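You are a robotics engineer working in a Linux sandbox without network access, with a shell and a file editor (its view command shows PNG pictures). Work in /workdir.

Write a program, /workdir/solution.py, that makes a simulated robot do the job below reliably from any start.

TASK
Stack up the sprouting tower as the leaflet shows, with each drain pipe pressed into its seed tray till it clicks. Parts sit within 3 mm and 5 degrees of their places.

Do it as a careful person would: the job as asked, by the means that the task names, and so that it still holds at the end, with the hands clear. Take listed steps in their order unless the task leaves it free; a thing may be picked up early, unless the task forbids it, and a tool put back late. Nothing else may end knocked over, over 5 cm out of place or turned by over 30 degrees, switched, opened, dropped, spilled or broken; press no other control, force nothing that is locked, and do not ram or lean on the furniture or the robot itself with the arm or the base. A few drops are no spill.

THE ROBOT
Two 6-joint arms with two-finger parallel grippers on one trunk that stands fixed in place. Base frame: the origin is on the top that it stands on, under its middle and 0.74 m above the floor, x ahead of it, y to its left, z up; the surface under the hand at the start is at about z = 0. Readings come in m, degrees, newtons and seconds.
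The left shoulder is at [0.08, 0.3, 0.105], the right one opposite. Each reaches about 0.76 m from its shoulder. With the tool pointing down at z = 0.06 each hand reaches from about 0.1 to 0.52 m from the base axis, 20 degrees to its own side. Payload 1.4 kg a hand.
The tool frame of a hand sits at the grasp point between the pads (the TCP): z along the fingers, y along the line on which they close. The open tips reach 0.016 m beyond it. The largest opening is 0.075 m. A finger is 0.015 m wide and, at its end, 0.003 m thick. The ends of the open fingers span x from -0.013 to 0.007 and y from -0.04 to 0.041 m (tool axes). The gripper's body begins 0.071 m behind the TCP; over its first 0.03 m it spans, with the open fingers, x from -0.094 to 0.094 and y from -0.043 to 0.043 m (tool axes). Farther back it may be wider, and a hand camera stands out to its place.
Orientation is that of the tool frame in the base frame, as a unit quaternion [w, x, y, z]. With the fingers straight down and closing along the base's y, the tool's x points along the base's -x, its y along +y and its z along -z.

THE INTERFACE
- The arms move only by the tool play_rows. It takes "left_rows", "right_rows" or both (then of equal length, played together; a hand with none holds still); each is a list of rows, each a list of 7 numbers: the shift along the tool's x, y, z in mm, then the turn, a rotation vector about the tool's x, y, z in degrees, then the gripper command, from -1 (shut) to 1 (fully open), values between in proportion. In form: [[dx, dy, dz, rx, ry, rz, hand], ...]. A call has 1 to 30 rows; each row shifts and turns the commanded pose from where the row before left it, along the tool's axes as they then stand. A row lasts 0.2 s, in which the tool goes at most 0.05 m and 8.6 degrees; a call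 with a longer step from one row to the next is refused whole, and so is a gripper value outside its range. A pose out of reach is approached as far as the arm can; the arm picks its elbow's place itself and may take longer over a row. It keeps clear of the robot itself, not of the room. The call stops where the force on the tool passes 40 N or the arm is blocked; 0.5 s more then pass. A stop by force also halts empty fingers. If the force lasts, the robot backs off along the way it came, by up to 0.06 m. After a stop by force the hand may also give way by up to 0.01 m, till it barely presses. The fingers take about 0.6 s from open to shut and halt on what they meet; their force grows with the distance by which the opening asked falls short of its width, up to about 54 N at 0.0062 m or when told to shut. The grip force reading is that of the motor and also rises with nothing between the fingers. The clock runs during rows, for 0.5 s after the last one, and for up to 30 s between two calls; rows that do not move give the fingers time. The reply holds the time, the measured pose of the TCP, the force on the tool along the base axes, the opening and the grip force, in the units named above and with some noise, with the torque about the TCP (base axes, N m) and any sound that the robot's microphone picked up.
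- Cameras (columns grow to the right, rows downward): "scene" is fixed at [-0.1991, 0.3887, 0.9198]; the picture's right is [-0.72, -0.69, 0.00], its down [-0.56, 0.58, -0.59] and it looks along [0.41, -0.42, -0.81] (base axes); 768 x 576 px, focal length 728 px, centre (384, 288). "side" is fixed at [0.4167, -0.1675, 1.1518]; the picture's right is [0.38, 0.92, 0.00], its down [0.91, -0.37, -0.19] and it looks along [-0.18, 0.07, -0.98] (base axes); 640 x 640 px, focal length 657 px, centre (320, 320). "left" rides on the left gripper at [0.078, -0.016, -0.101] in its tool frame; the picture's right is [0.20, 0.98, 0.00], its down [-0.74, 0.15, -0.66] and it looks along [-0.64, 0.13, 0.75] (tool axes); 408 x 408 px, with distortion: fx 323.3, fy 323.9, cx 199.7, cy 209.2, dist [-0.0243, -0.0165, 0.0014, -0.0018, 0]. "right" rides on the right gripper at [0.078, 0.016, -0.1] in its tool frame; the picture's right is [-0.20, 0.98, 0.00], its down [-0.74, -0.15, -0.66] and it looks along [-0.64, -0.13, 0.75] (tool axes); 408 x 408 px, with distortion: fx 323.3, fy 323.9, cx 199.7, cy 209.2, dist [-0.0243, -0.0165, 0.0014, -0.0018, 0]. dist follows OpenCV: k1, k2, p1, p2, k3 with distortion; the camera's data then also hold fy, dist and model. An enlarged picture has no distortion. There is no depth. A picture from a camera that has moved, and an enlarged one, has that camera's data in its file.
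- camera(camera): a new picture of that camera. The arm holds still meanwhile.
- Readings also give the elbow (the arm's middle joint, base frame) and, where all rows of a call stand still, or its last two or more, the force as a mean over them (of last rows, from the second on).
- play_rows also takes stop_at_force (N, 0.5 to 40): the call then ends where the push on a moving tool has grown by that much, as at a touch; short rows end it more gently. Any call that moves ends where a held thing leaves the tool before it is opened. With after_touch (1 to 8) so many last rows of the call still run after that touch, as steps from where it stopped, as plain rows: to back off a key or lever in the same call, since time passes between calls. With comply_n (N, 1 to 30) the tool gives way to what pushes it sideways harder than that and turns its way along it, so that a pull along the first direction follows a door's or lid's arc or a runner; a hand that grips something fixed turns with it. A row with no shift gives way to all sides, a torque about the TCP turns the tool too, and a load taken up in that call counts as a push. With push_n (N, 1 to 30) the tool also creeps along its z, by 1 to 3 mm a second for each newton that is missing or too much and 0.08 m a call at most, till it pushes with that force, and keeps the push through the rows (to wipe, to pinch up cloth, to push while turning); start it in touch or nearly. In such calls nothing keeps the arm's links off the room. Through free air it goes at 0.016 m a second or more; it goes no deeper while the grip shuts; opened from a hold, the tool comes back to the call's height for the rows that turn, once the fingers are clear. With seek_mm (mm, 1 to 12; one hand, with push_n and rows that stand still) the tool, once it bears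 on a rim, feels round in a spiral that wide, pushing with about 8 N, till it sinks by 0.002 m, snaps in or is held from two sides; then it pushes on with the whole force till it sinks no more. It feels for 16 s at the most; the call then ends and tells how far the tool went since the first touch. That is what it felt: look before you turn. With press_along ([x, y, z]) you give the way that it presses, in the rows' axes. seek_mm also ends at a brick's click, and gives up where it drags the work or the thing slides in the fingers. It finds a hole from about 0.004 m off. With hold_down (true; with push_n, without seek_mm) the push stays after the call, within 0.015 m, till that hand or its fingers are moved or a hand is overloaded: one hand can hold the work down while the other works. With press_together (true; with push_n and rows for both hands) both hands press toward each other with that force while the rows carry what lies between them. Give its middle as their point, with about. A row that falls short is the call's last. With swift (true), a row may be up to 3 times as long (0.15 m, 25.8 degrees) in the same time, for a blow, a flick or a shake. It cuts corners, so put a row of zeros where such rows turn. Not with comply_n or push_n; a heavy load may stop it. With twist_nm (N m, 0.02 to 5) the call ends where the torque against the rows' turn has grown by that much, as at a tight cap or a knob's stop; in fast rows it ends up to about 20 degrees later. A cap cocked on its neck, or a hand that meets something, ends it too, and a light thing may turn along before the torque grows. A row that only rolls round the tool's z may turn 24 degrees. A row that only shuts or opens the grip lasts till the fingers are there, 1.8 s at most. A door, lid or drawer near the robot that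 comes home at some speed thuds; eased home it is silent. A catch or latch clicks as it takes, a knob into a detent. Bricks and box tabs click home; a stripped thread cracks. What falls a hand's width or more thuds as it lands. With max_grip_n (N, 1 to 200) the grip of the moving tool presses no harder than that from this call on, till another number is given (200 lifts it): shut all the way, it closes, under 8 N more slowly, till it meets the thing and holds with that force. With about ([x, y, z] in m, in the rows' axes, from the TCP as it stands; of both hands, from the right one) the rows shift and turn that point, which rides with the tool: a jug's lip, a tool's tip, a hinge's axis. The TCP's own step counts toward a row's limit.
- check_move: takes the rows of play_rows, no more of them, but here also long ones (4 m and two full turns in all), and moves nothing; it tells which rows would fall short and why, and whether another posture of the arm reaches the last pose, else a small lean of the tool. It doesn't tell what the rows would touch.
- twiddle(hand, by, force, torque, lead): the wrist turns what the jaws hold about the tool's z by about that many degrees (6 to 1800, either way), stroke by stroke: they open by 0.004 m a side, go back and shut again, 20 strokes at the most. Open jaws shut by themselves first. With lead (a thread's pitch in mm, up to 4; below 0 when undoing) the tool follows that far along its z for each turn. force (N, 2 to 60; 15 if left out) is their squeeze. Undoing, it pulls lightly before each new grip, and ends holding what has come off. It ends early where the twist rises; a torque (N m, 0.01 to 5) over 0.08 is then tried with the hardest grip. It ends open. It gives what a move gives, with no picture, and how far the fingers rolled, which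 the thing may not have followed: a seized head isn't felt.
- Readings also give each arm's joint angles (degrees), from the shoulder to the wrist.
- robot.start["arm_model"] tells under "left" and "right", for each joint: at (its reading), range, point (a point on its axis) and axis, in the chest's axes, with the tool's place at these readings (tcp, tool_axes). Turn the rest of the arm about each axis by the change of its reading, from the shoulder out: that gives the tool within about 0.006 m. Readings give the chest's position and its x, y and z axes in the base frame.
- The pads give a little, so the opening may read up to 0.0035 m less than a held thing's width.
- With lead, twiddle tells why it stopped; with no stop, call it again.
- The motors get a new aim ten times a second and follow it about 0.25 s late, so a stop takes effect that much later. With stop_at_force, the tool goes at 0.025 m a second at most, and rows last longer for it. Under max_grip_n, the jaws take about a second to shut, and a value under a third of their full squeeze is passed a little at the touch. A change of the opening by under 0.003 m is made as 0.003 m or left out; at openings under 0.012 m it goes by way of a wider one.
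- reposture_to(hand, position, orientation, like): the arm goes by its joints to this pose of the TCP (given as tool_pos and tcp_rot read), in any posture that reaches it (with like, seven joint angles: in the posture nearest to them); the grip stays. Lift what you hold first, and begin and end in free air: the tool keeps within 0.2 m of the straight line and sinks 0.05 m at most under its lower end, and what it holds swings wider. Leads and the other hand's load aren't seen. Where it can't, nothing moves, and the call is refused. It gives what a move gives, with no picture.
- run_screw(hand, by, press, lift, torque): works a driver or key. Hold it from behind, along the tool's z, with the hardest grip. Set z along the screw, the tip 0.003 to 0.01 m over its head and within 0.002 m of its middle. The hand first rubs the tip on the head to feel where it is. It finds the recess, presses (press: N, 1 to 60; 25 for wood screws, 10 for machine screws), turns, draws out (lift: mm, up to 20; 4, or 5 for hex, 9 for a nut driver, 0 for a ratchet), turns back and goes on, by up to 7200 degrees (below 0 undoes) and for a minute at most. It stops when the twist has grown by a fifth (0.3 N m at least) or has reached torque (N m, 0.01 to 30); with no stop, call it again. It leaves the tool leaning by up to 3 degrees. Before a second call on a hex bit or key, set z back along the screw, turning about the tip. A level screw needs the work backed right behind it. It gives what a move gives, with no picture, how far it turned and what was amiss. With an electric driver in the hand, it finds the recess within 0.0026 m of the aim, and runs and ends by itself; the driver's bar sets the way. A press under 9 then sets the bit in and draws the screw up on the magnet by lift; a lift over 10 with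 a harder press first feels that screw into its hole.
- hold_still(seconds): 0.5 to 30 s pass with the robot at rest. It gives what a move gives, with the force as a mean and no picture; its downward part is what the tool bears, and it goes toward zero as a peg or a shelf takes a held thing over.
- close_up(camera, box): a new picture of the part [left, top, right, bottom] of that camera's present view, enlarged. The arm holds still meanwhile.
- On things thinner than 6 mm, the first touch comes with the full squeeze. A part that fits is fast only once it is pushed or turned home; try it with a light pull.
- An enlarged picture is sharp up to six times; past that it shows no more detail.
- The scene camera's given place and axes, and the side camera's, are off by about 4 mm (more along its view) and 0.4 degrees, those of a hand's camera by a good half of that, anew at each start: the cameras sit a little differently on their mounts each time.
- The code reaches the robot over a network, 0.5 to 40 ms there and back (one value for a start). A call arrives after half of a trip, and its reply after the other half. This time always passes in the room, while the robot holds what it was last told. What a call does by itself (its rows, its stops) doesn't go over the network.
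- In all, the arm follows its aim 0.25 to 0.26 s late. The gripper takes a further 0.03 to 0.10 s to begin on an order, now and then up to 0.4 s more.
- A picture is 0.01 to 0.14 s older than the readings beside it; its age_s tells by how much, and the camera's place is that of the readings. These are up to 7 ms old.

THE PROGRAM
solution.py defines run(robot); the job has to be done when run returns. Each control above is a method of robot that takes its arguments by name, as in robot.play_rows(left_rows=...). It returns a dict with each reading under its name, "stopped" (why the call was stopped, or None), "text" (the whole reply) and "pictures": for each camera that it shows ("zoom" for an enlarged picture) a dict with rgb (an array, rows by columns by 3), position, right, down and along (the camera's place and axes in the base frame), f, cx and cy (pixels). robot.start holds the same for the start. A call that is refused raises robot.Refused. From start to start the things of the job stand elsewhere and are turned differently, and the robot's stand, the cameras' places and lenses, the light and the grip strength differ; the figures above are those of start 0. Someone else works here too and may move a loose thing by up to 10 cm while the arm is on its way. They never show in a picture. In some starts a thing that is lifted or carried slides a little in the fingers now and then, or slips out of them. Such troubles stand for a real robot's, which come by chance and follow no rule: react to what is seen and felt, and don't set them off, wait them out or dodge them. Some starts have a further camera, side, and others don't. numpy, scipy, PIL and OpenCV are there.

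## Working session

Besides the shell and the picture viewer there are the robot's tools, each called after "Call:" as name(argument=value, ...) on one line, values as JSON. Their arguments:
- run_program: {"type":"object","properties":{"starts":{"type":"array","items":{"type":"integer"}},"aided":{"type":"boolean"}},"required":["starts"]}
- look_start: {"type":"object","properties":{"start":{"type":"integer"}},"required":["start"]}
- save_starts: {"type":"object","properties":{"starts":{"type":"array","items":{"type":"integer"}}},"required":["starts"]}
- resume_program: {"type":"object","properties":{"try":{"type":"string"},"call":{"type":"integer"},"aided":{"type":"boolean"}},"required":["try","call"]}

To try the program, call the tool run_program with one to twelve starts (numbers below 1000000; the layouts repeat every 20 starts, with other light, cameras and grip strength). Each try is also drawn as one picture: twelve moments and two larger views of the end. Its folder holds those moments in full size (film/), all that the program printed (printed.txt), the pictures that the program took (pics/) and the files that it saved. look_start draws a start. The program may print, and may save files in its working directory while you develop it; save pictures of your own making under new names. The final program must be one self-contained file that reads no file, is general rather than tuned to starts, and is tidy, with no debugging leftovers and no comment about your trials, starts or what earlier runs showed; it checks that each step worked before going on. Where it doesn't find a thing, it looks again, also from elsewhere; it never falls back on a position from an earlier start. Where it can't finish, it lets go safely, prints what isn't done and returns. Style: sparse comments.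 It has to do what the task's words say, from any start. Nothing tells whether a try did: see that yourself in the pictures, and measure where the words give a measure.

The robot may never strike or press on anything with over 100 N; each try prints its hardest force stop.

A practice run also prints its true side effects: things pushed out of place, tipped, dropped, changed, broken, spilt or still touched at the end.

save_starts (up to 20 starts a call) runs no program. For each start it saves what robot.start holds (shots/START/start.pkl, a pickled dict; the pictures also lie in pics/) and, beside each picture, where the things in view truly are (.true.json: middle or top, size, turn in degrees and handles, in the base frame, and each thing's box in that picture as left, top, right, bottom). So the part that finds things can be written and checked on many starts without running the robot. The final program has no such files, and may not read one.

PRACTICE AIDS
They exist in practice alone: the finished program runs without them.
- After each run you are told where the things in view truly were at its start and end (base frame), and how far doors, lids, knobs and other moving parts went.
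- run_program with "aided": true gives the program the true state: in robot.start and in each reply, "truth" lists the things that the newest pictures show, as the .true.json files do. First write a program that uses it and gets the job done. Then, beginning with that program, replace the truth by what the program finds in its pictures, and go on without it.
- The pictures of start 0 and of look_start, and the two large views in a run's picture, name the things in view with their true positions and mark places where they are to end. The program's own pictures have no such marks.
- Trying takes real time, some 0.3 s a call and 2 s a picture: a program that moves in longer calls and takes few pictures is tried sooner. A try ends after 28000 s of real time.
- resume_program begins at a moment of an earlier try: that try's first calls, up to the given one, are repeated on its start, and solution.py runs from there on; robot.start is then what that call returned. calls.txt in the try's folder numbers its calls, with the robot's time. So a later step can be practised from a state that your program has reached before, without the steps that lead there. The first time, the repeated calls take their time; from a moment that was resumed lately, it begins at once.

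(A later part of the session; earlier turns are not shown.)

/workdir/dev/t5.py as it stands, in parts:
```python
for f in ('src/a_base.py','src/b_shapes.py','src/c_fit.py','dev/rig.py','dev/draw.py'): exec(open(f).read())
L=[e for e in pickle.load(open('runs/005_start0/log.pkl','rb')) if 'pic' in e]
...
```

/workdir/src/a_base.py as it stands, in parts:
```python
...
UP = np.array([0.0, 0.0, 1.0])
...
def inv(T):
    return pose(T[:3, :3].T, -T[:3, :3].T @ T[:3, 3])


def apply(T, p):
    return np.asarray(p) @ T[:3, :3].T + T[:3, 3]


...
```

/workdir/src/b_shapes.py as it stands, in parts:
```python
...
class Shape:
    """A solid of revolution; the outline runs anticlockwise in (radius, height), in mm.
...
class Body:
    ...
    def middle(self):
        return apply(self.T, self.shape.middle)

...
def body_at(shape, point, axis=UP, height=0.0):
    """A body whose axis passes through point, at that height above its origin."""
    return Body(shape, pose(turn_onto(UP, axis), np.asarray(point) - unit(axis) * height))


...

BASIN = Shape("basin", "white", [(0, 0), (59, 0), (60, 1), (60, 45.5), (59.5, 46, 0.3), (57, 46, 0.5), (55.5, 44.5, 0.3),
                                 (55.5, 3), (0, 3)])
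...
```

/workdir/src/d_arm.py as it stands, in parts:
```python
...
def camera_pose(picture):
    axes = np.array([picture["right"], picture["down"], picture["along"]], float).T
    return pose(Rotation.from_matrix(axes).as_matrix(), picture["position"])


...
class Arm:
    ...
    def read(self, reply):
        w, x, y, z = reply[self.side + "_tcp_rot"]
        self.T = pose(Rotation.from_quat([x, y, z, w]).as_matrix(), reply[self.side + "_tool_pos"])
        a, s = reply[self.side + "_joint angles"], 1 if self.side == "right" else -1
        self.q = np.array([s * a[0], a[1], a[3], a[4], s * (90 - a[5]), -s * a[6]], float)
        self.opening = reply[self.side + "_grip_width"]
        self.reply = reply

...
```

```bash
cd /workdir && cat dev/load.py dev/rec.py dev/draw.py dev/p4.py; cat mont.py
```

```text
import glob
for _f in sorted(glob.glob('/workdir/src/[a-y]_*.py'))+['/workdir/dev/rec.py','/workdir/dev/draw.py','/workdir/dev/plot.py']: exec(compile(open(_f).read(),_f,'exec'))
import time, os, pickle
np.set_printoptions(precision=3,suppress=True,linewidth=170)
LOG=[]
class Rec:
    def __init__(s,robot): s._r=robot; s.start=robot.start; s.Refused=robot.Refused; s.n=0; s.tag=None
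    def __getattr__(s,name):
        f=getattr(s._r,name)
        def call(**k):
            s.n+=1
            r=f(**k)
            LOG.append(dict(n=s.n,tag=s.tag,call=name,args=k,r=r))
            return r
        return call
def save(): pickle.dump(LOG,open('log.pkl','wb'))
def draw(view,bodies,scale=2,im=None):
    if im is None: im=cv2.resize(view.rgb[:,:,::-1].astype(np.uint8),None,fx=scale,fy=scale,interpolation=cv2.INTER_CUBIC)
    for n,b in enumerate(bodies):
        e=Edges(b,[view],[o for o in bodies if o is not b],3,420)
        if not e.n: continue
        like=(e.strength*np.exp(-0.5*(e.at/0.8)**2)).max(1)
        for u,l,w in zip(e.uv,like,e.weight):
            cv2.circle(im,(int(u[0]*scale*16-8),int(u[1]*scale*16-8)),14,(255,0,255) if l<0.3 else (255,255,0) if w>=1 else (255,60,0),-1,cv2.LINE_AA,4)
        cv2.putText(im,f"{b.shape.name} {getattr(b,'score',0):.2f}",(4,14+14*n),0,0.45,(0,255,255),1)
    return im
def grid(ims,cols,out):
    h=max(i.shape[0] for i in ims);w=max(i.shape[1] for i in ims)
    M=np.zeros((h*((len(ims)+cols-1)//cols),w*cols,3),np.uint8)
    for j,i in enumerate(ims): M[j//cols*h:j//cols*h+i.shape[0],j%cols*w:j%cols*w+i.shape[1]]=i
    cv2.imwrite(out,M)
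def run(robot):
    robot=Rec(robot)
    try: main(robot)
    finally: save()
def main(robot):
    L,R=Arm(robot,'left'),Arm(robot,'right'); side=Camera(robot,'side')
    L.sync();R.sync()
    def fine(arm,T,**k):
        n=robot.n; ok=arm.settle(T,**k); e=arm.error(T,np.zeros(3)); print('  settle',ok,robot.n-n,e[:3]*1e3,e[3:])
    def go(arm,T,s=0.03):
        assert inverse(arm.side,T)[1]>0,(T,inverse(arm.side,T))
        arm.glide(T,s,2); e=arm.error(T,np.zeros(3)); print('go',e[:3]*1e3,e[3:])
    def pick(arm,shape,c,G,opening):
        b=body_at(shape,c,UP,shape.middle[2])
        arm.set_opening(opening)
        for h in (0.06,0.015):
            T=shifted(G(b),UP*h); go(arm,T)
            b=fit(b,[arm.look(hull(b,0.01))],0.005,3); print(shape.name,b.score,(b.middle-c)*1e3,b.axis)
        fine(arm,shifted(G(b),UP*0.012)); go(arm,G(b),0.006); fine(arm,G(b))
        arm.look()
        arm.set_opening(0); print('opening',arm.opening,arm.reply[arm.side+'_gripper_force'])
        G0=arm.T; held=b.moved(inv(arm.T))
        go(arm,shifted(arm.T,UP*0.05),0.015); arm.look()
        return held,G0
    def show(arm,held,yaw,P,leans):
        for lean in leans:
            T=pose(tool_axes(yaw,lean),P); go(arm,T); arm.play([arm.aim]*3)
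            b=held.moved(arm.T); robot.tag=(held.shape.name,b.T)
            side.shoot(side.T,hull(b,0.018))
            robot.tag=None
    def put(arm,G0,opening):
        go(arm,pose(G0[:3,:3]@rot([0,1,0],0),G0[:3,3]+UP*0.1)); go(arm,shifted(G0,UP*0.001),0.012); arm.set_opening(opening); go(arm,shifted(G0,UP*0.09),0.015)
    go(R,pose(tool_axes(0,15),[0.3,-0.3,0.16]))
    h,G0=pick(R,LID,[0.243,-0.303,0.024],lambda b:pose(tool_axes(0,10),b.at(0.03)),0.05)
    go(R,pose(tool_axes(0,40),[0.33,-0.3,0.2])); show(R,h,0,[0.44,-0.3,0.34],(97,125)); go(R,pose(tool_axes(0,40),[0.33,-0.3,0.2])); put(R,G0,0.05)
    h,G0=pick(R,MESH,[0.387,-0.303,0.017],lambda b:pose(tool_axes(0,10),b.at(0.022)),0.06)
    go(R,pose(tool_axes(0,40),[0.33,-0.3,0.2])); show(R,h,0,[0.44,-0.3,0.34],(97,125)); go(R,pose(tool_axes(0,40),[0.33,-0.3,0.2])); put(R,G0,0.06)
    go(R,pose(tool_axes(-10,25),[0.3,-0.35,0.18]))
    go(L,pose(tool_axes(-20,20),[0.33,0.2,0.16]))
    h,G0=pick(L,TRAY,[0.387,0.043,0.032],lambda b:pose(tool_axes(-45,15),b.at(0.048)+heading(45)*0.0565),0.03)
    go(L,pose(tool_axes(-30,40),[0.35,0.15,0.22])); show(L,h,-20,[0.44,0.15,0.33],(100,130)); go(L,pose(tool_axes(-30,40),[0.35,0.15,0.22])); put(L,G0,0.03)
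    h,G0=pick(L,BELL,[0.191,0.123,0.0215],lambda b:pose(tool_axes(-50,5),b.at(0.033)),0.05)
    go(L,pose(tool_axes(-30,40),[0.35,0.15,0.22])); show(L,h,-20,[0.44,0.15,0.33],(92,135))
    print(L.slip,R.slip)
import sys
from PIL import Image
def mont(files,out,cols=2,size=None):
    ims=[Image.open(f).convert('RGB') for f in files]
    if size: ims=[i.resize((size,int(i.height*size/i.width)),Image.LANCZOS) for i in ims]
    w=max(i.width for i in ims);h=max(i.height for i in ims)
    rows=(len(ims)+cols-1)//cols
    M=Image.new('RGB',(w*cols,h*rows))
    for j,i in enumerate(ims): M.paste(i,((j%cols)*w,(j//cols)*h))
    M.save(out)
if __name__=='__main__':
    mont(sys.argv[4:],sys.argv[1],int(sys.argv[2]),int(sys.argv[3]) or None)
```

```bash
cd /workdir && cat dev/dims.py; ls /tmp/d_*; ls runs/006_start0 runs/006_start0/pics | head -60; cat shots/0/pics/000_scene.true.json | head -c 3000
```

```text
exec(open('dev/load.py').read())
import json,sys
from PIL import Image
def rd(r,side):
    w,x,y,z=r[side+'_tcp_rot']; return pose(Rotation.from_quat([x,y,z,w]).as_matrix(),r[side+'_tool_pos'])
def fileview(f):
    p=json.load(open(f+'.json'));p['rgb']=np.array(Image.open(f+'.png').convert('RGB'));return View(p,camera_pose(p))
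M={
'tray':(lambda rf,hf,cf,ri,ci,co,zf,rb,zb,rh,ch:Shape('tray','green',[(rh,0),(rf-cf,0,0.1),(rf,cf,0.1),(rf,hf),(58,hf),(58,48-co,0.2),(58-co,48,0.3),(ri+ci,48,0.3),(ri,48-ci,0.2),(ri,zf),(rb,zf,0.1),(rb,zb,0.4),(rh+ch,zb,0.4),(rh,zb-ch,0.4)]),dict(rf=54.3,hf=8,cf=1.5,ri=55,ci=0.8,co=0.3,zf=9,rb=9,zb=13,rh=5,ch=0.5)),
'lid':(lambda rf,hf,cf,t,zc,rk,ck:Shape('lid','dark green',[(0,hf),(rf-3,hf),(rf-3,0),(rf-cf,0,0.1),(rf,cf,0.1),(rf,hf),(58,hf,0.2),(58,hf+t,0.2),(rk,zc,0.2),(rk,32-ck,0.4),(rk-ck,32,0.4),(0,32)]),dict(rf=54.3,hf=8,cf=1.5,t=3,zc=14,rk=11.5,ck=1.5)),
'basin':(lambda ri,ci,co,cb,zf:Shape('basin','white',[(0,0),(60-cb,0),(60,cb),(60,46-co,0.2),(60-co,46,0.3),(ri+ci,46,0.3),(ri,46-ci,0.3),(ri,zf,0.1),(0,zf)]),dict(ri=55,ci=1.2,co=0.3,cb=0.7,zf=3)),
'mesh':(lambda R,t,ro,ri,c:Shape('mesh','white',[(ri,0),(R,0,0.2),(R,t,0.2),(ro,t),(ro,18,0.3),(ri+c,18,0.3),(ri,18-c,0.3)]),dict(R=53.5,t=5,ro=17,ri=14,c=0.8)),
'bell':(lambda cr,cz,cb:Shape('bell','red',[(0,25),(11,25),(11,0,0.6),(13-cb,0,0.3),(13,cb),(13,27-cz,0.3),(13-cr,27,0.3),(0,27)]),dict(cr=1.5,cz=2.5,cb=0.4)),
'pipe':(lambda rp,cp,cz,hp,tf,rt,ct:Shape('pipe','white',[(0,0),(rp-cp,0,0.4),(rp,cz,0.4),(rp,hp,0.2),(8,hp,0.5),(8,hp+tf,0.5),(rt,hp+tf,0.2),(rt,23-ct),(rt-ct,23),(4,23,0.7),(4,12),(0,12)]),dict(rp=4.8,cp=1.4,cz=1.4,hp=7,tf=2,rt=6,ct=0.6)),
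}
L5=[e for e in pickle.load(open('runs/005_start0/log.pkl','rb')) if 'pic' in e]
def h5(i,side): e=L5[i];return View(e['pic'],camera_pose(e['pic']),[Hand(rd(e['r'],side),0.075,0.004)])
L6=pickle.load(open('runs/006_start0/log.pkl','rb'))
S6=[]
for e in L6:
    if 'time_s' in e['r']: last=e['r']
    if e['tag']: p=e['r']['pictures']['zoom'];k='left' if e['tag'][0]=='tray' else 'right';S6.append((View(p,camera_pose(p),[Hand(rd(last,k),last[k+'_grip_width'],0.005)]),e['tag'][1]))
Z=lambda i:fileview(f'runs/002_start0/pics/00{i}_zoom')
def up(c,h): return pose(np.eye(3),np.array(c)-[0,0,h/2])
def ly(c,yaw): return body_at(PIPE,c,rot(UP,yaw-60)@rot([0,1,0],98)@UP,0.0115).T
D={'tray':[(h5(20,'left'),up([0.387,0.043,0.032],.048)),(Z(8),up([0.387,0.043,0.032],.048)),S6[4]],
'lid':[(h5(24,'right'),up([0.243,-0.303,0.024],.032)),(Z(7),up([0.243,-0.303,0.024],.032)),S6[0],S6[1]],
'basin':[(h5(26,'right'),up([0.261,-0.133,0.023],.046)),(Z(9),up([0.261,-0.133,0.023],.046))],
'mesh':[(h5(22,'right'),up([0.387,-0.303,0.017],.018)),(Z(7),up([0.387,-0.303,0.017],.018)),S6[2],S6[3]],
'bell':[(h5(18,'left'),up([0.214,0.073,0.0215],.027)),(Z(6),up([0.214,0.073,0.0215],.027)),(Z(6),up([0.191,0.123,0.0215],.027))],
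'pipe':[(h5(12,'left'),ly([0.356,0.153,0.015],-44)),(h5(14,'left'),ly([0.356,0.153,0.015],-44))]}
from scipy.optimize import minimize
for name in sys.argv[1:]:
    mk,p0=M[name];keys=list(p0);x=np.array([p0[k] for k in keys],float)
    B=[max([fit(fit(Body(mk(*x),T),[v],s,4),[v],0.002,2) for s in (0.004,0.008,0.012)],key=lambda b:b.score) for v,T in D[name]]
    def ev(x):
        sh=mk(*x);out=[]
        for (v,_),b in zip(D[name],B):
            bb=Body(sh,b.T);e=Edges(bb,[v],[],5,500);sc,xx,H=e.polish(np.zeros(5),np.diag([1e4]*3+[100]*2),np.zeros(5));nb=nudged(bb,xx)
            nb.score=(e.weight*(e.strength*np.exp(-0.5*((e.at-(e.J@xx)[:,None])/1.1)**2)).max(1)).sum()/e.weight.sum();out.append(nb)
        return np.mean([b.score for b in out]),out
    best,B=ev(x)
    for st in (1.0,0.5,0.5,0.25,0.25,0.12):
        for i in range(len(x)):
            for d in (st,-st,2*st,-2*st):
                y=x.copy();y[i]+=d
                if y[i]<0.1: continue
                s,b=ev(y)
                if s>best+1e-3: best,B,x=s,b,y
    print(name,round(best,3),dict(zip(keys,np.round(x,2).tolist())),[round(b.score,2) for b in B])
    ims=[]
    for (v,_),b in zip(D[name],B):
        im=draw(v,[b],2);u=v.project(hull(b,0.003))*2;a=np.maximum(u.min(0),0).astype(int);c=u.max(0).astype(int);im=im[a[1]:c[1],a[0]:c[0]]
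        ims.append(cv2.resize(im,None,fx=min(1,760/im.shape[1]),fy=min(1,760/im.shape[1]),interpolation=cv2.INTER_AREA))
    grid(ims,2,f'/tmp/d_{name}.png')
/tmp/d_basin.png
/tmp/d_bell.png
/tmp/d_lid.png
/tmp/d_mesh.png
/tmp/d_pipe.png
/tmp/d_tray.png
runs/006_start0:
calls.txt
film
film.png
log.pkl
pics
printed.txt
solution.py

runs/006_start0/pics:
000_left.json
000_left.png
000_right.json
000_right.png
000_scene.json
000_scene.png
000_side.json
000_side.png
007_zoom.json
007_zoom.png
009_zoom.json
009_zoom.png
013_zoom.json
013_zoom.png
017_zoom.json
017_zoom.png
022_zoom.json
022_zoom.png
025_zoom.json
025_zoom.png
036_zoom.json
036_zoom.png
038_zoom.json
038_zoom.png
045_zoom.json
045_zoom.png
048_zoom.json
048_zoom.png
053_zoom.json
053_zoom.png
057_zoom.json
057_zoom.png
070_zoom.json
070_zoom.png
072_zoom.json
072_zoom.png
086_zoom.json
086_zoom.png
089_zoom.json
089_zoom.png
094_zoom.json
094_zoom.png
{"time_s": 0.0, "things": [{"name": "sprouter basin", "centre": [0.261, -0.133, 0.023], "size": [0.12, 0.12, 0.046], "yaw": -29.0, "tilt": 0, "foot_top_z": [0.0, 0.046], "box": [370, 222, 449, 300]}, {"name": "seed tray", "centre": [0.245, 0.259, 0.031], "size": [0.116, 0.116, 0.048], "yaw": 52.0, "tilt": 8, "foot_top_z": [-0.004, 0.066], "box": [164, 386, 260, 481]}, {"name": "seed mesh", "centre": [0.387, -0.303, 0.017], "size": [0.107, 0.107, 0.018], "yaw": -90.0, "tilt": 0, "foot_top_z": [0.008, 0.026], "box": [392, 146, 454, 192]}, {"name": "siphon bell", "centre": [0.191, 0.123, 0.022], "size": [0.026, 0.026, 0.027], "yaw": -147.0, "tilt": 0, "foot_top_z": [0.008, 0.035], "box": [309, 384, 329, 409]}, {"name": "seed tray", "centre": [0.452, 0.25, 0.029], "size": [0.116, 0.116, 0.048], "yaw": 93.0, "tilt": 5, "foot_top_z": [-0.003, 0.06], "box": [107, 312, 147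, 340]}, {"name": "seed mesh", "centre": [0.382, -0.492, 0.017], "size": [0.107, 0.107, 0.018], "yaw": -115.0, "tilt": 0, "foot_top_z": [0.008, 0.026], "box": [465, 97, 524, 138]}, {"name": "siphon bell", "centre": [0.214, 0.073, 0.022], "size": [0.026, 0.026, 0.027], "yaw": -138.0, "tilt": 0, "foot_top_z": [0.008, 0.035], "box": [324, 351, 343, 375]}, {"name": "seed tray", "centre": [0.387, 0.043, 0.032], "size": [0.116, 0.116, 0.048], "yaw": -90.0, "tilt": 0, "foot_top_z": [0.008, 0.056], "box": [227, 238, 308, 315]}, {"name": "seed mesh", "centre": [0.172, -0.484, 0.016], "size": [0.107, 0.107, 0.018], "yaw": -130.0, "tilt": 8, "foot_top_z": [-0.003, 0.035], "box": [589, 153, 617, 199]}, {"name": "siphon bell", "centre": [0.434, 0.133, 0.022], "size": [0.026, 0.026, 0.027], "yaw": 91.0, "tilt": 0, "foot_top_z": [0.008, 0.035], "box": [193, 288, 214, 311]}, {"name": "sprouter lid", "centre": [0.243, -0.303, 0.024], "size": [0.116, 0.116, 0.032], "yaw": -90.0, "tilt": 0, "foot_top_z": [0.008, 0.04], "box": [452, 183, 523, 238]}, {"name": "drain pipe", "centre": [0.21, 0.029, 0.015], "size": [0.016, 0.016, 0.023], "yaw": -40.0, "tilt": 98, "foot_top_z": [0.004, 0.027], "box": [350, 342, 367, 354]}, {"name": "drain pipe", "centre": [0.356, 0.153, 0.015], "size": [0.016, 0.016, 0.023], "yaw": -44.0, "tilt": 98, "foot_top_z": [0.004, 0.027], "box": [218, 334, 235, 346]}, {"name": "drain pipe", "centre": [0.306, 0.014, 0.015], "size": [0.016, 0.016, 0.023], "yaw": -38.0, "tilt": 98, "foot_top_z": [0.004, 0.027], "box": [312, 298, 328, 309]}, {"name": "sprouting tower mesh board", "centre": [0.315, -0.375, 0.004], "size": [0.27, 0.27, 0.008], "yaw": -90.0, "tilt": 0, "foot_top_z": [0.0, 0.008], "box": [372, 98, 548, 258]}, {"name": "sprouting tower tray board", "centre": [0.315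, 0.115, 0.009], "size": [0.27, 0.27, 0.017], "yaw": -90.0, "tilt": 0, "foot_top_z": [0.0, 0.017], "box": [187, 269, 396, 468]}]}
```

View /workdir/start0/pics/000_scene.png

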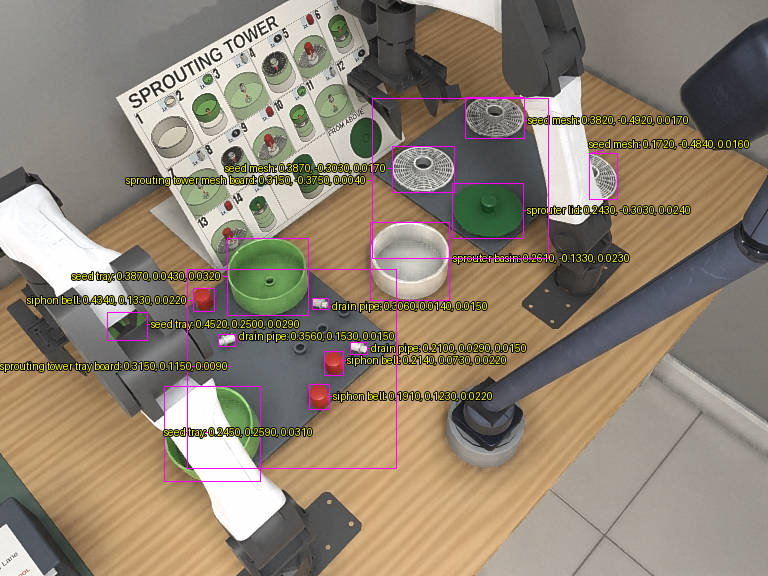

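View /tmp/d_basin.png

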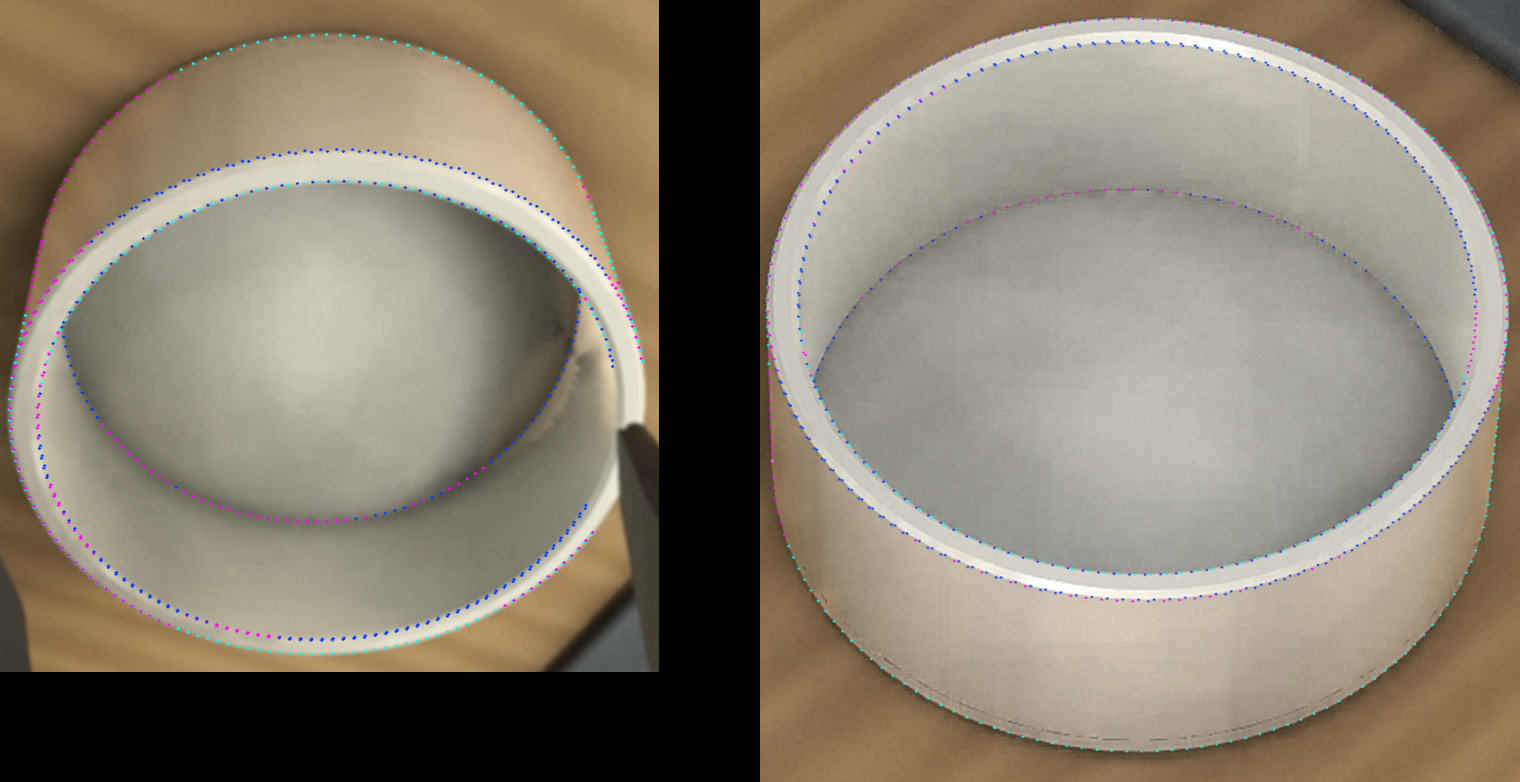

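```bash
cd /workdir && python3 mont.py /tmp/m.png 2 800 /tmp/d_lid.png /tmp/d_mesh.png /tmp/d_bell.png /tmp/d_pipe.png
```

```text
(no output)
```

View /tmp/m.png

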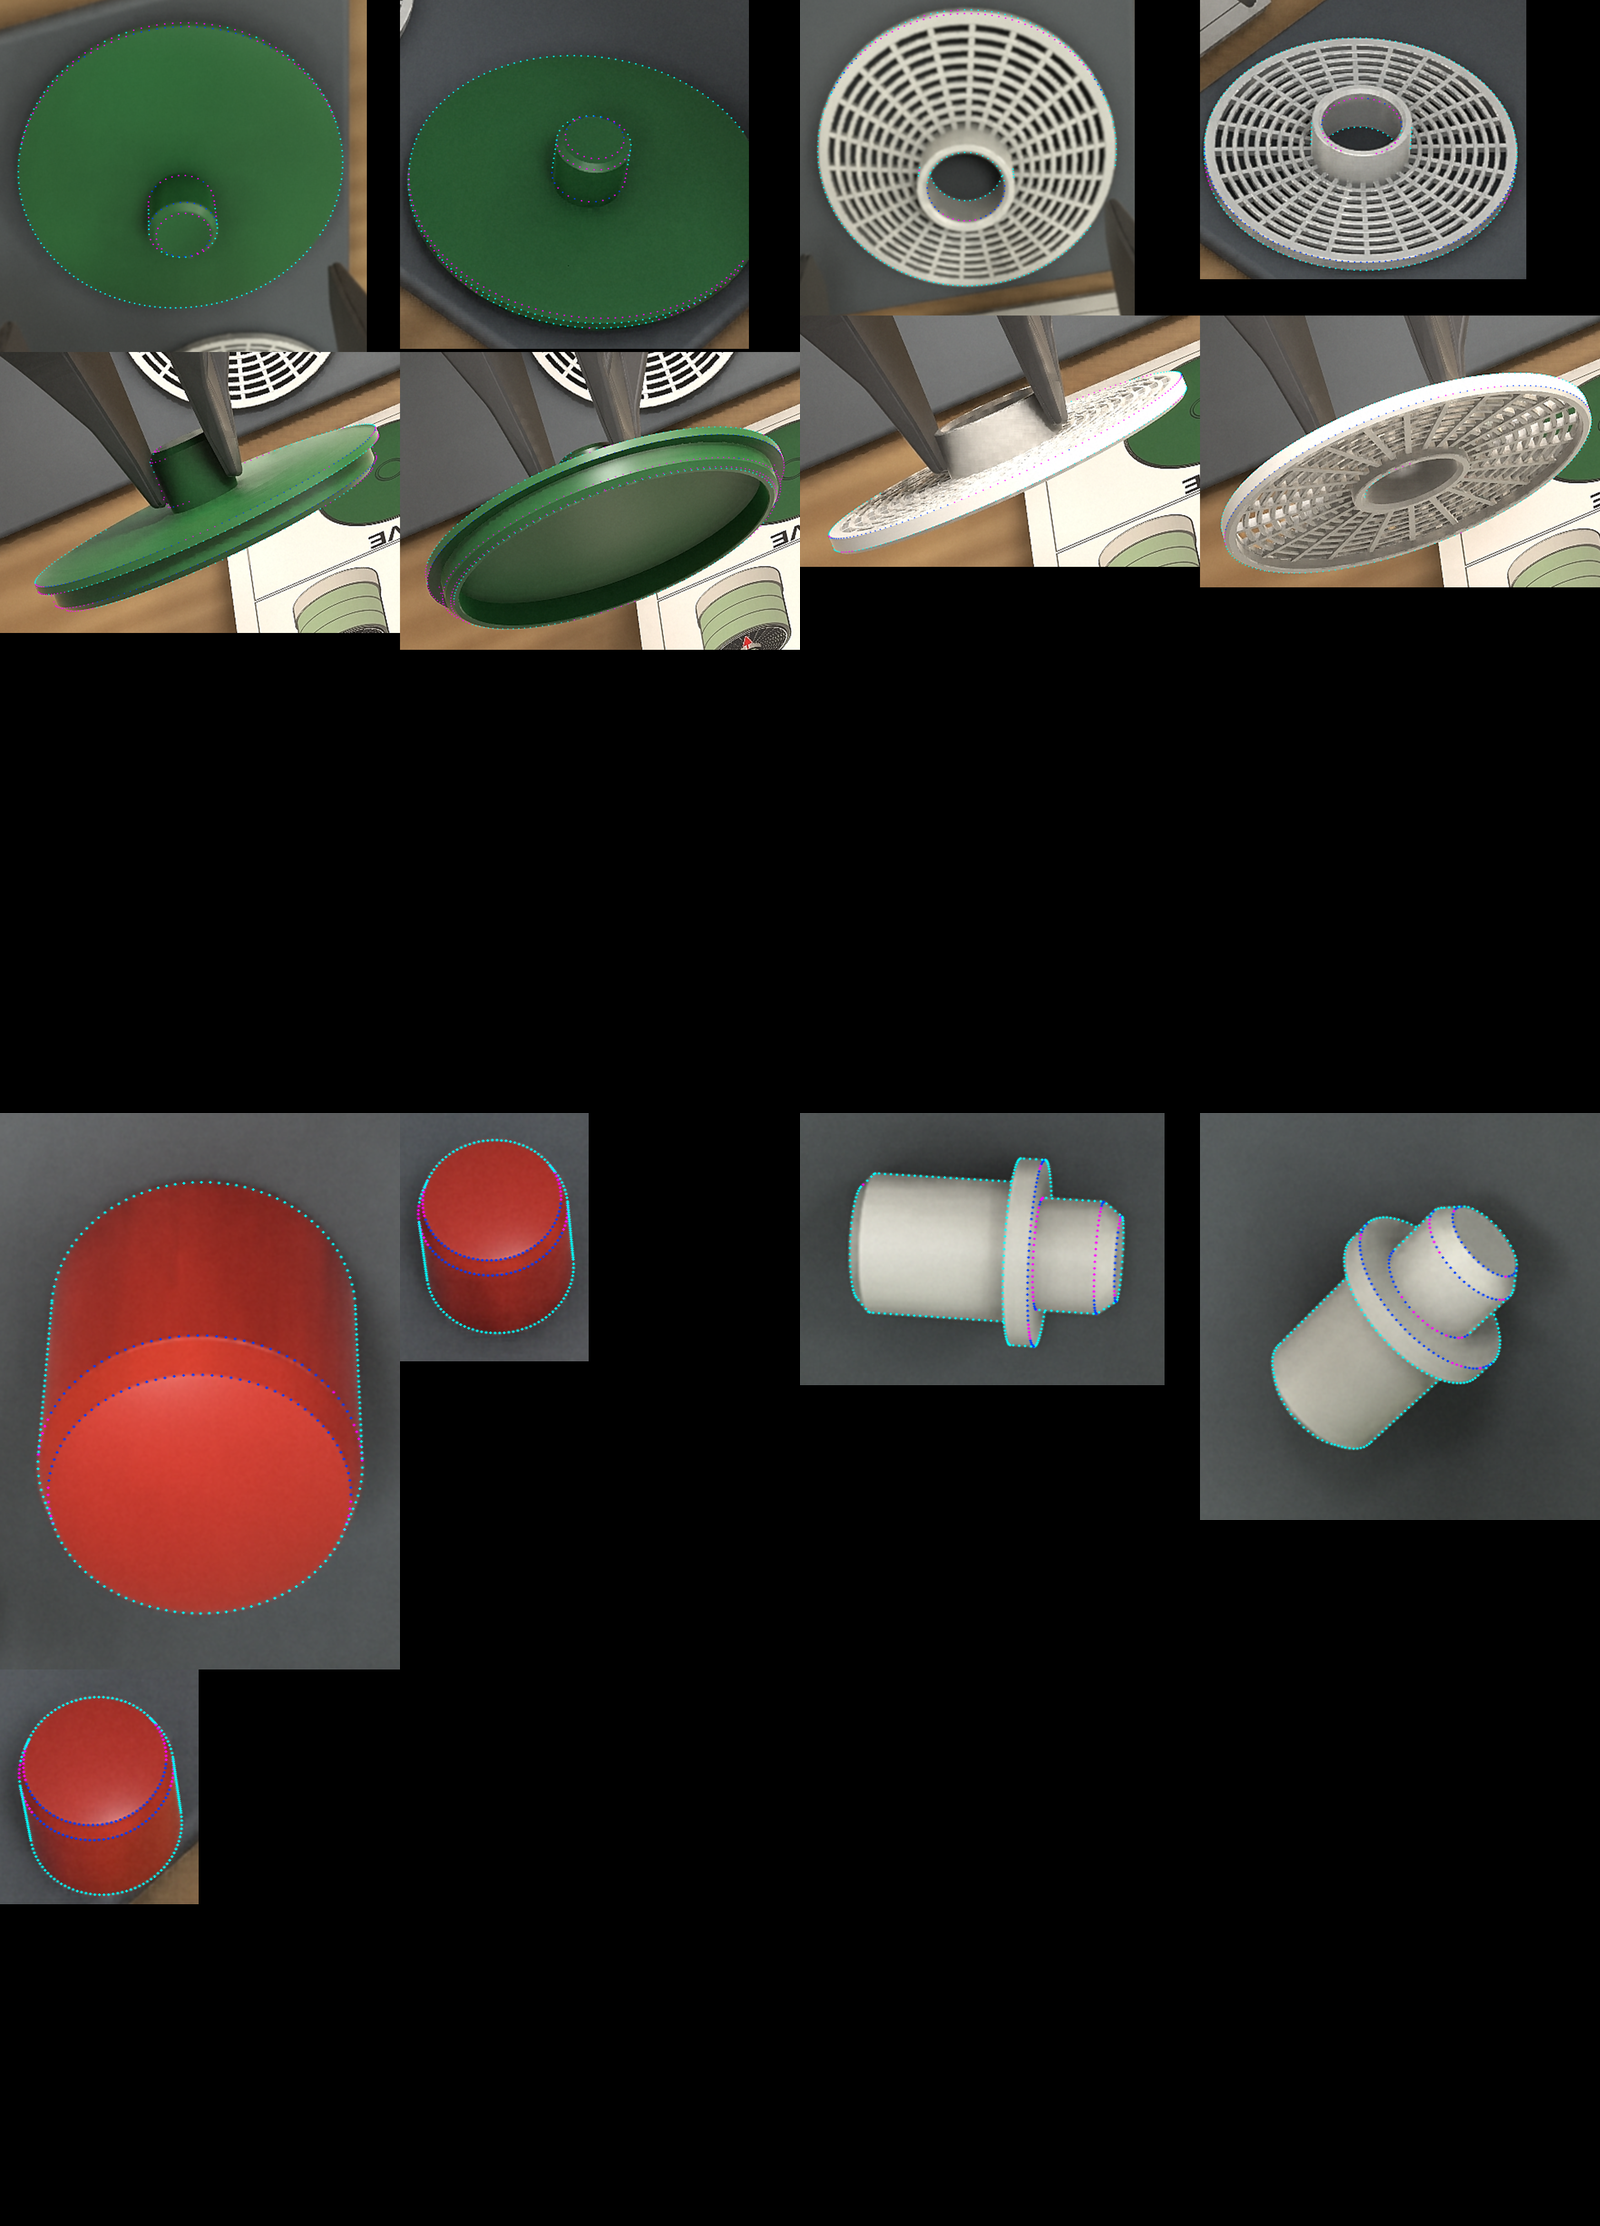

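```bash
cd /workdir && python3 - <<'E'
s=open('src/b_shapes.py').read()
i=s.index('BASIN = Shape')
s=s[:i]+'''BASIN = Shape("basin", "white", [(0, 0), (57, 0), (60, 3), (60, 45.5, 0.2), (59.5, 46, 0.3), (56, 46, 0.2), (55, 45, 0.3),
                                 (55, 6.5, 0.1), (0, 6.5)])
TRAY = Shape("tray", "green", [(5, 0), (51.5, 0, 0.1), (53.5, 2, 0.1), (53.5, 8), (58, 8), (58, 48, 0.4), (56, 48, 0.3),
                               (55, 47, 0.2), (55, 11.4), (8.6, 11.4, 0.1), (8.6, 16, 0.4), (6.4, 16, 0.4), (5, 14.6, 0.4)])
PIPE = Shape("pipe", "white", [(0, 0), (3.6, 0, 0.4), (4.8, 1.6, 0.3), (4.8, 7, 0.2), (8, 7, 0.5), (8, 9, 0.5), (6, 9, 0.2),
                               (6, 22), (5, 23), (4, 23, 0.7), (4, 12), (0, 12)])
MESH = Shape("mesh", "white", [(14, 0), (53.5, 0, 0.2), (53.5, 5, 0.2), (16.6, 5), (16.6, 18, 0.3), (15, 18, 0.2), (14, 17, 0.3)])
BELL = Shape("bell", "red", [(0, 24), (11, 24), (11, 0, 0.6), (12.2, 0, 0.2), (13, 1.5), (13, 23.7, 0.3), (12, 27, 0.3), (0, 27)])
LID = Shape("lid", "dark green", [(0, 8), (50.5, 8), (50.5, 0), (52, 0, 0.1), (53.5, 2, 0.1), (53.5, 8), (58, 8, 0.2),
                                  (58, 10.5, 0.2), (12, 14.5, 0.2), (12, 30, 0.4), (10, 32, 0.4), (0, 32)])
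'''
open('src/b_shapes.py','w').write(s)
E
cat > dev/t9.py <<'E'
exec(open('dev/load.py').read())
import json
for k in range(20):
    out=[]
    for side in ('left','right'):
        p=json.load(open(f'shots/{k}/pics/000_{side}.json')); t=json.load(open(f'shots/{k}/pics/000_{side}.true.json'))
        T=camera_pose(p); K=np.array([[p['f'],0,p['cx']],[0,p.get('fy',p['f']),p['cy']],[0,0,1]])
        es=[]
        for th in t['things']:
            b=th['box']
            if min(b)<3 or max(b)>404: continue
            sh={'seed tray':TRAY,'seed mesh':MESH,'siphon bell':BELL,'sprouter lid':LID}.get(th['name'])
            if sh is None: continue
            B=body_at(sh,th['centre'],UP,sh.middle[2])
            P=apply(B.T,[(r*math.cos(a),r*math.sin(a),z) for r,z in sh.a for a in np.linspace(0,6.28,40)])
            uv=cv2.projectPoints(apply(inv(T),P),np.zeros(3),np.zeros(3),K,np.array(p['dist'],float))[0][:,0]
            es.append((np.array([b[0]+b[2],b[1]+b[3]])-uv.min(0)-uv.max(0))/2/p['f']*57.3)
        out.append(np.round(es,1).tolist())
    print(k,out)
E
python3 dev/t9.py; python3 mont.py /tmp/m.png 5 400 $(for i in $(seq 0 19); do echo shots/$i/pics/000_scene.png; done)
```

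```text
Traceback (most recent call last):
  File "/workdir/dev/t9.py", line 10, in <module>
    b=th['box']
      ~~^^^^^^^
KeyError: 'box'
```

View /tmp/m.png

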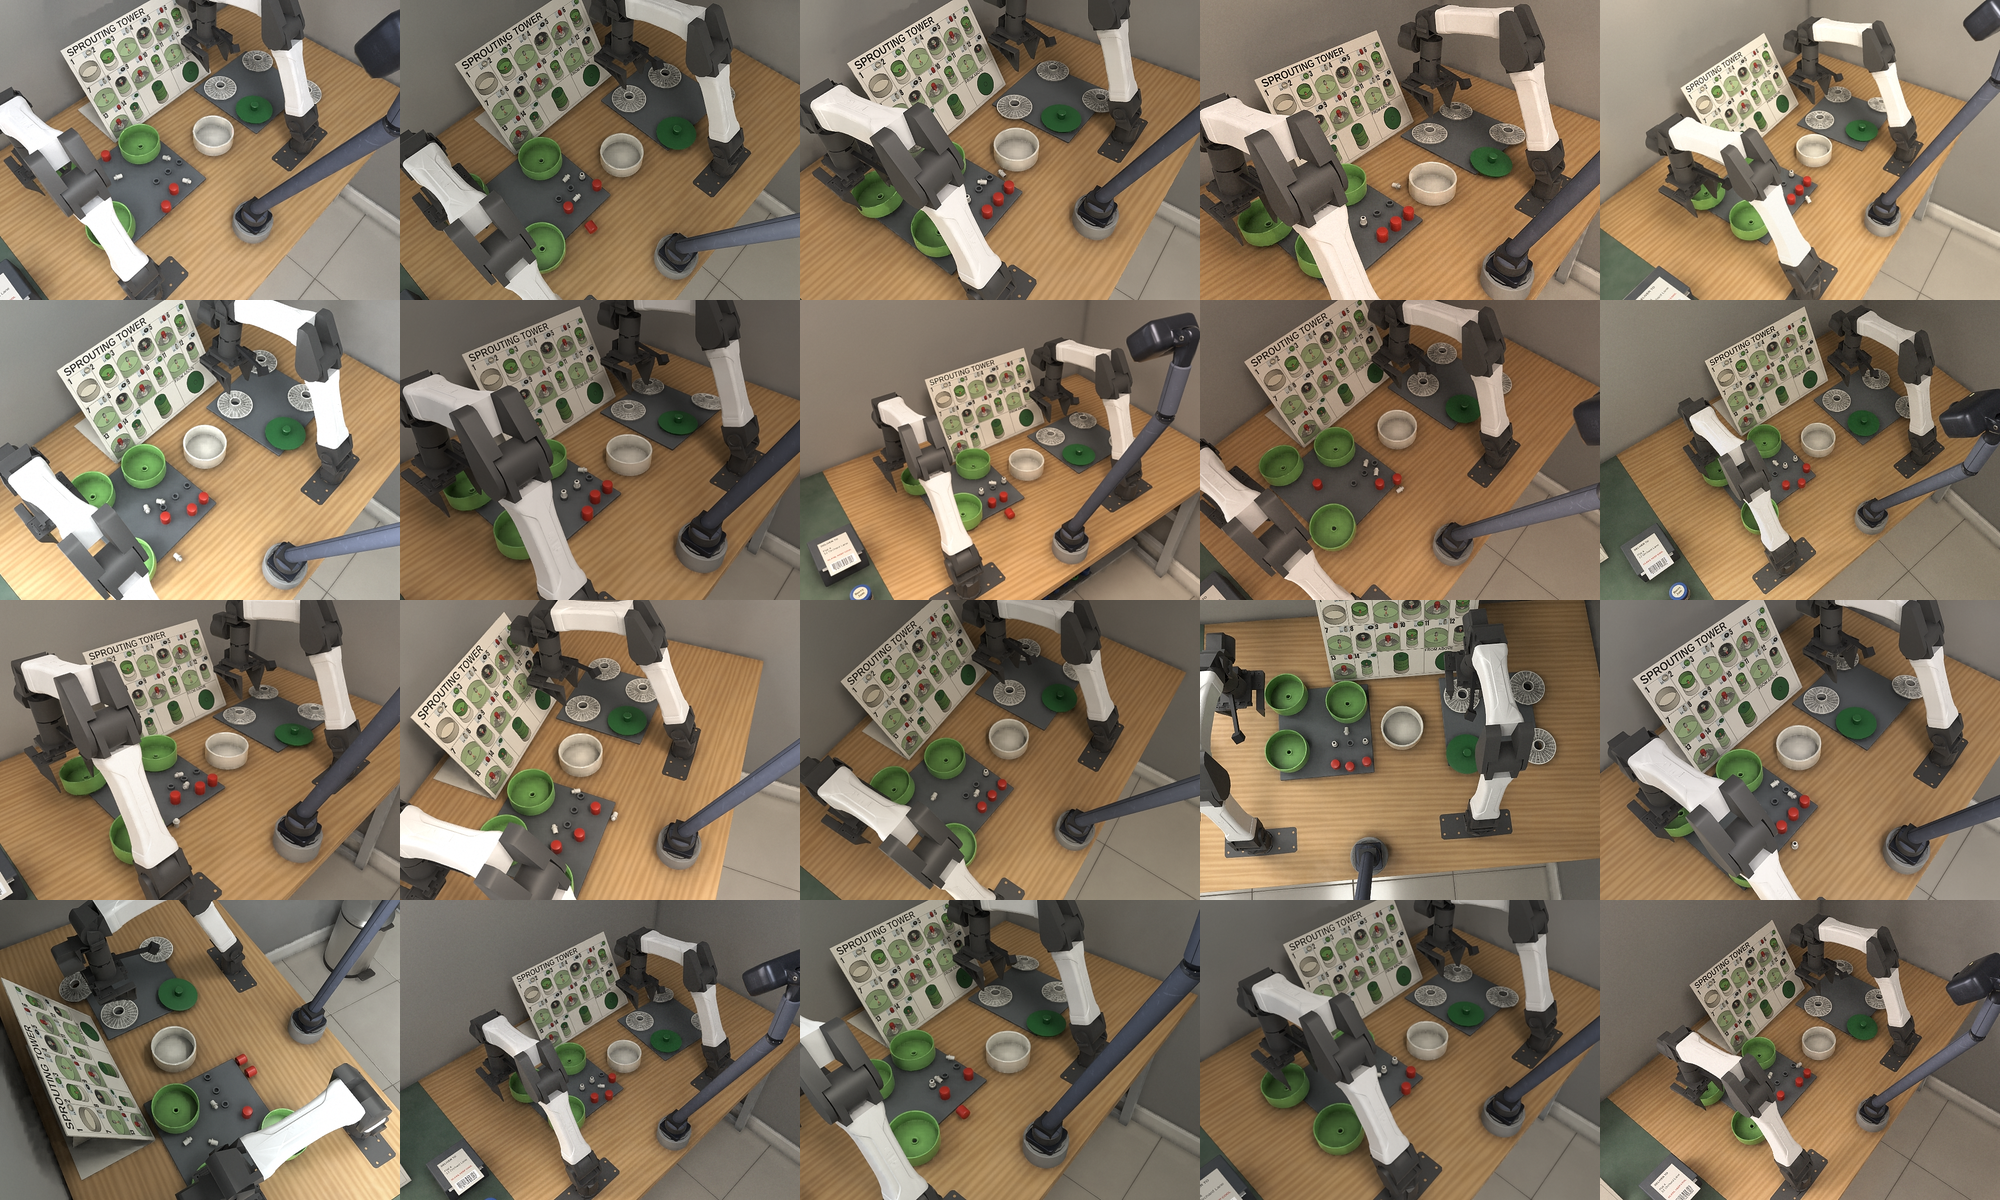

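```bash
cd /workdir && sed -i "s/b=th\['box'\]/b=th.get('box',[0])/" dev/t9.py && python3 dev/t9.py; python3 mont.py /tmp/m.png 4 408 runs/006_start0/pics/000_left.png runs/006_start0/pics/000_right.png runs/006_start0/pics/0{13,17,45,48,86,89}_zoom.png
```

```text
0 [[[1.1, 0.1]], []]
1 [[[1.3, -0.6]], [[0.1, 0.9]]]
2 [[[1.7, -0.5]], []]
3 [[], [[-0.4, -1.0]]]
4 [[], [[-0.9, 1.6]]]
5 [[], [[-2.1, 1.3]]]
6 [[], [[-1.3, 0.3]]]
7 [[], [[-0.5, -0.9]]]
8 [[], []]
9 [[[0.2, 0.0]], [[-1.0, -0.9]]]
10 [[[3.2, 1.7]], [[0.6, 0.0]]]
11 [[], []]
12 [[], [[1.4, 0.7]]]
13 [[], [[-1.0, -0.5]]]
14 [[[2.1, -0.5]], [[-0.4, 2.8]]]
15 [[[-0.3, 0.7]], [[0.4, 0.0]]]
16 [[], [[-0.6, -0.0]]]
17 [[], [[1.2, 0.9]]]
18 [[[0.0, 0.9]], [[1.1, -1.0], [2.3, -0.3]]]
19 [[[-0.7, -0.2]], [[0.4, -0.1]]]
```

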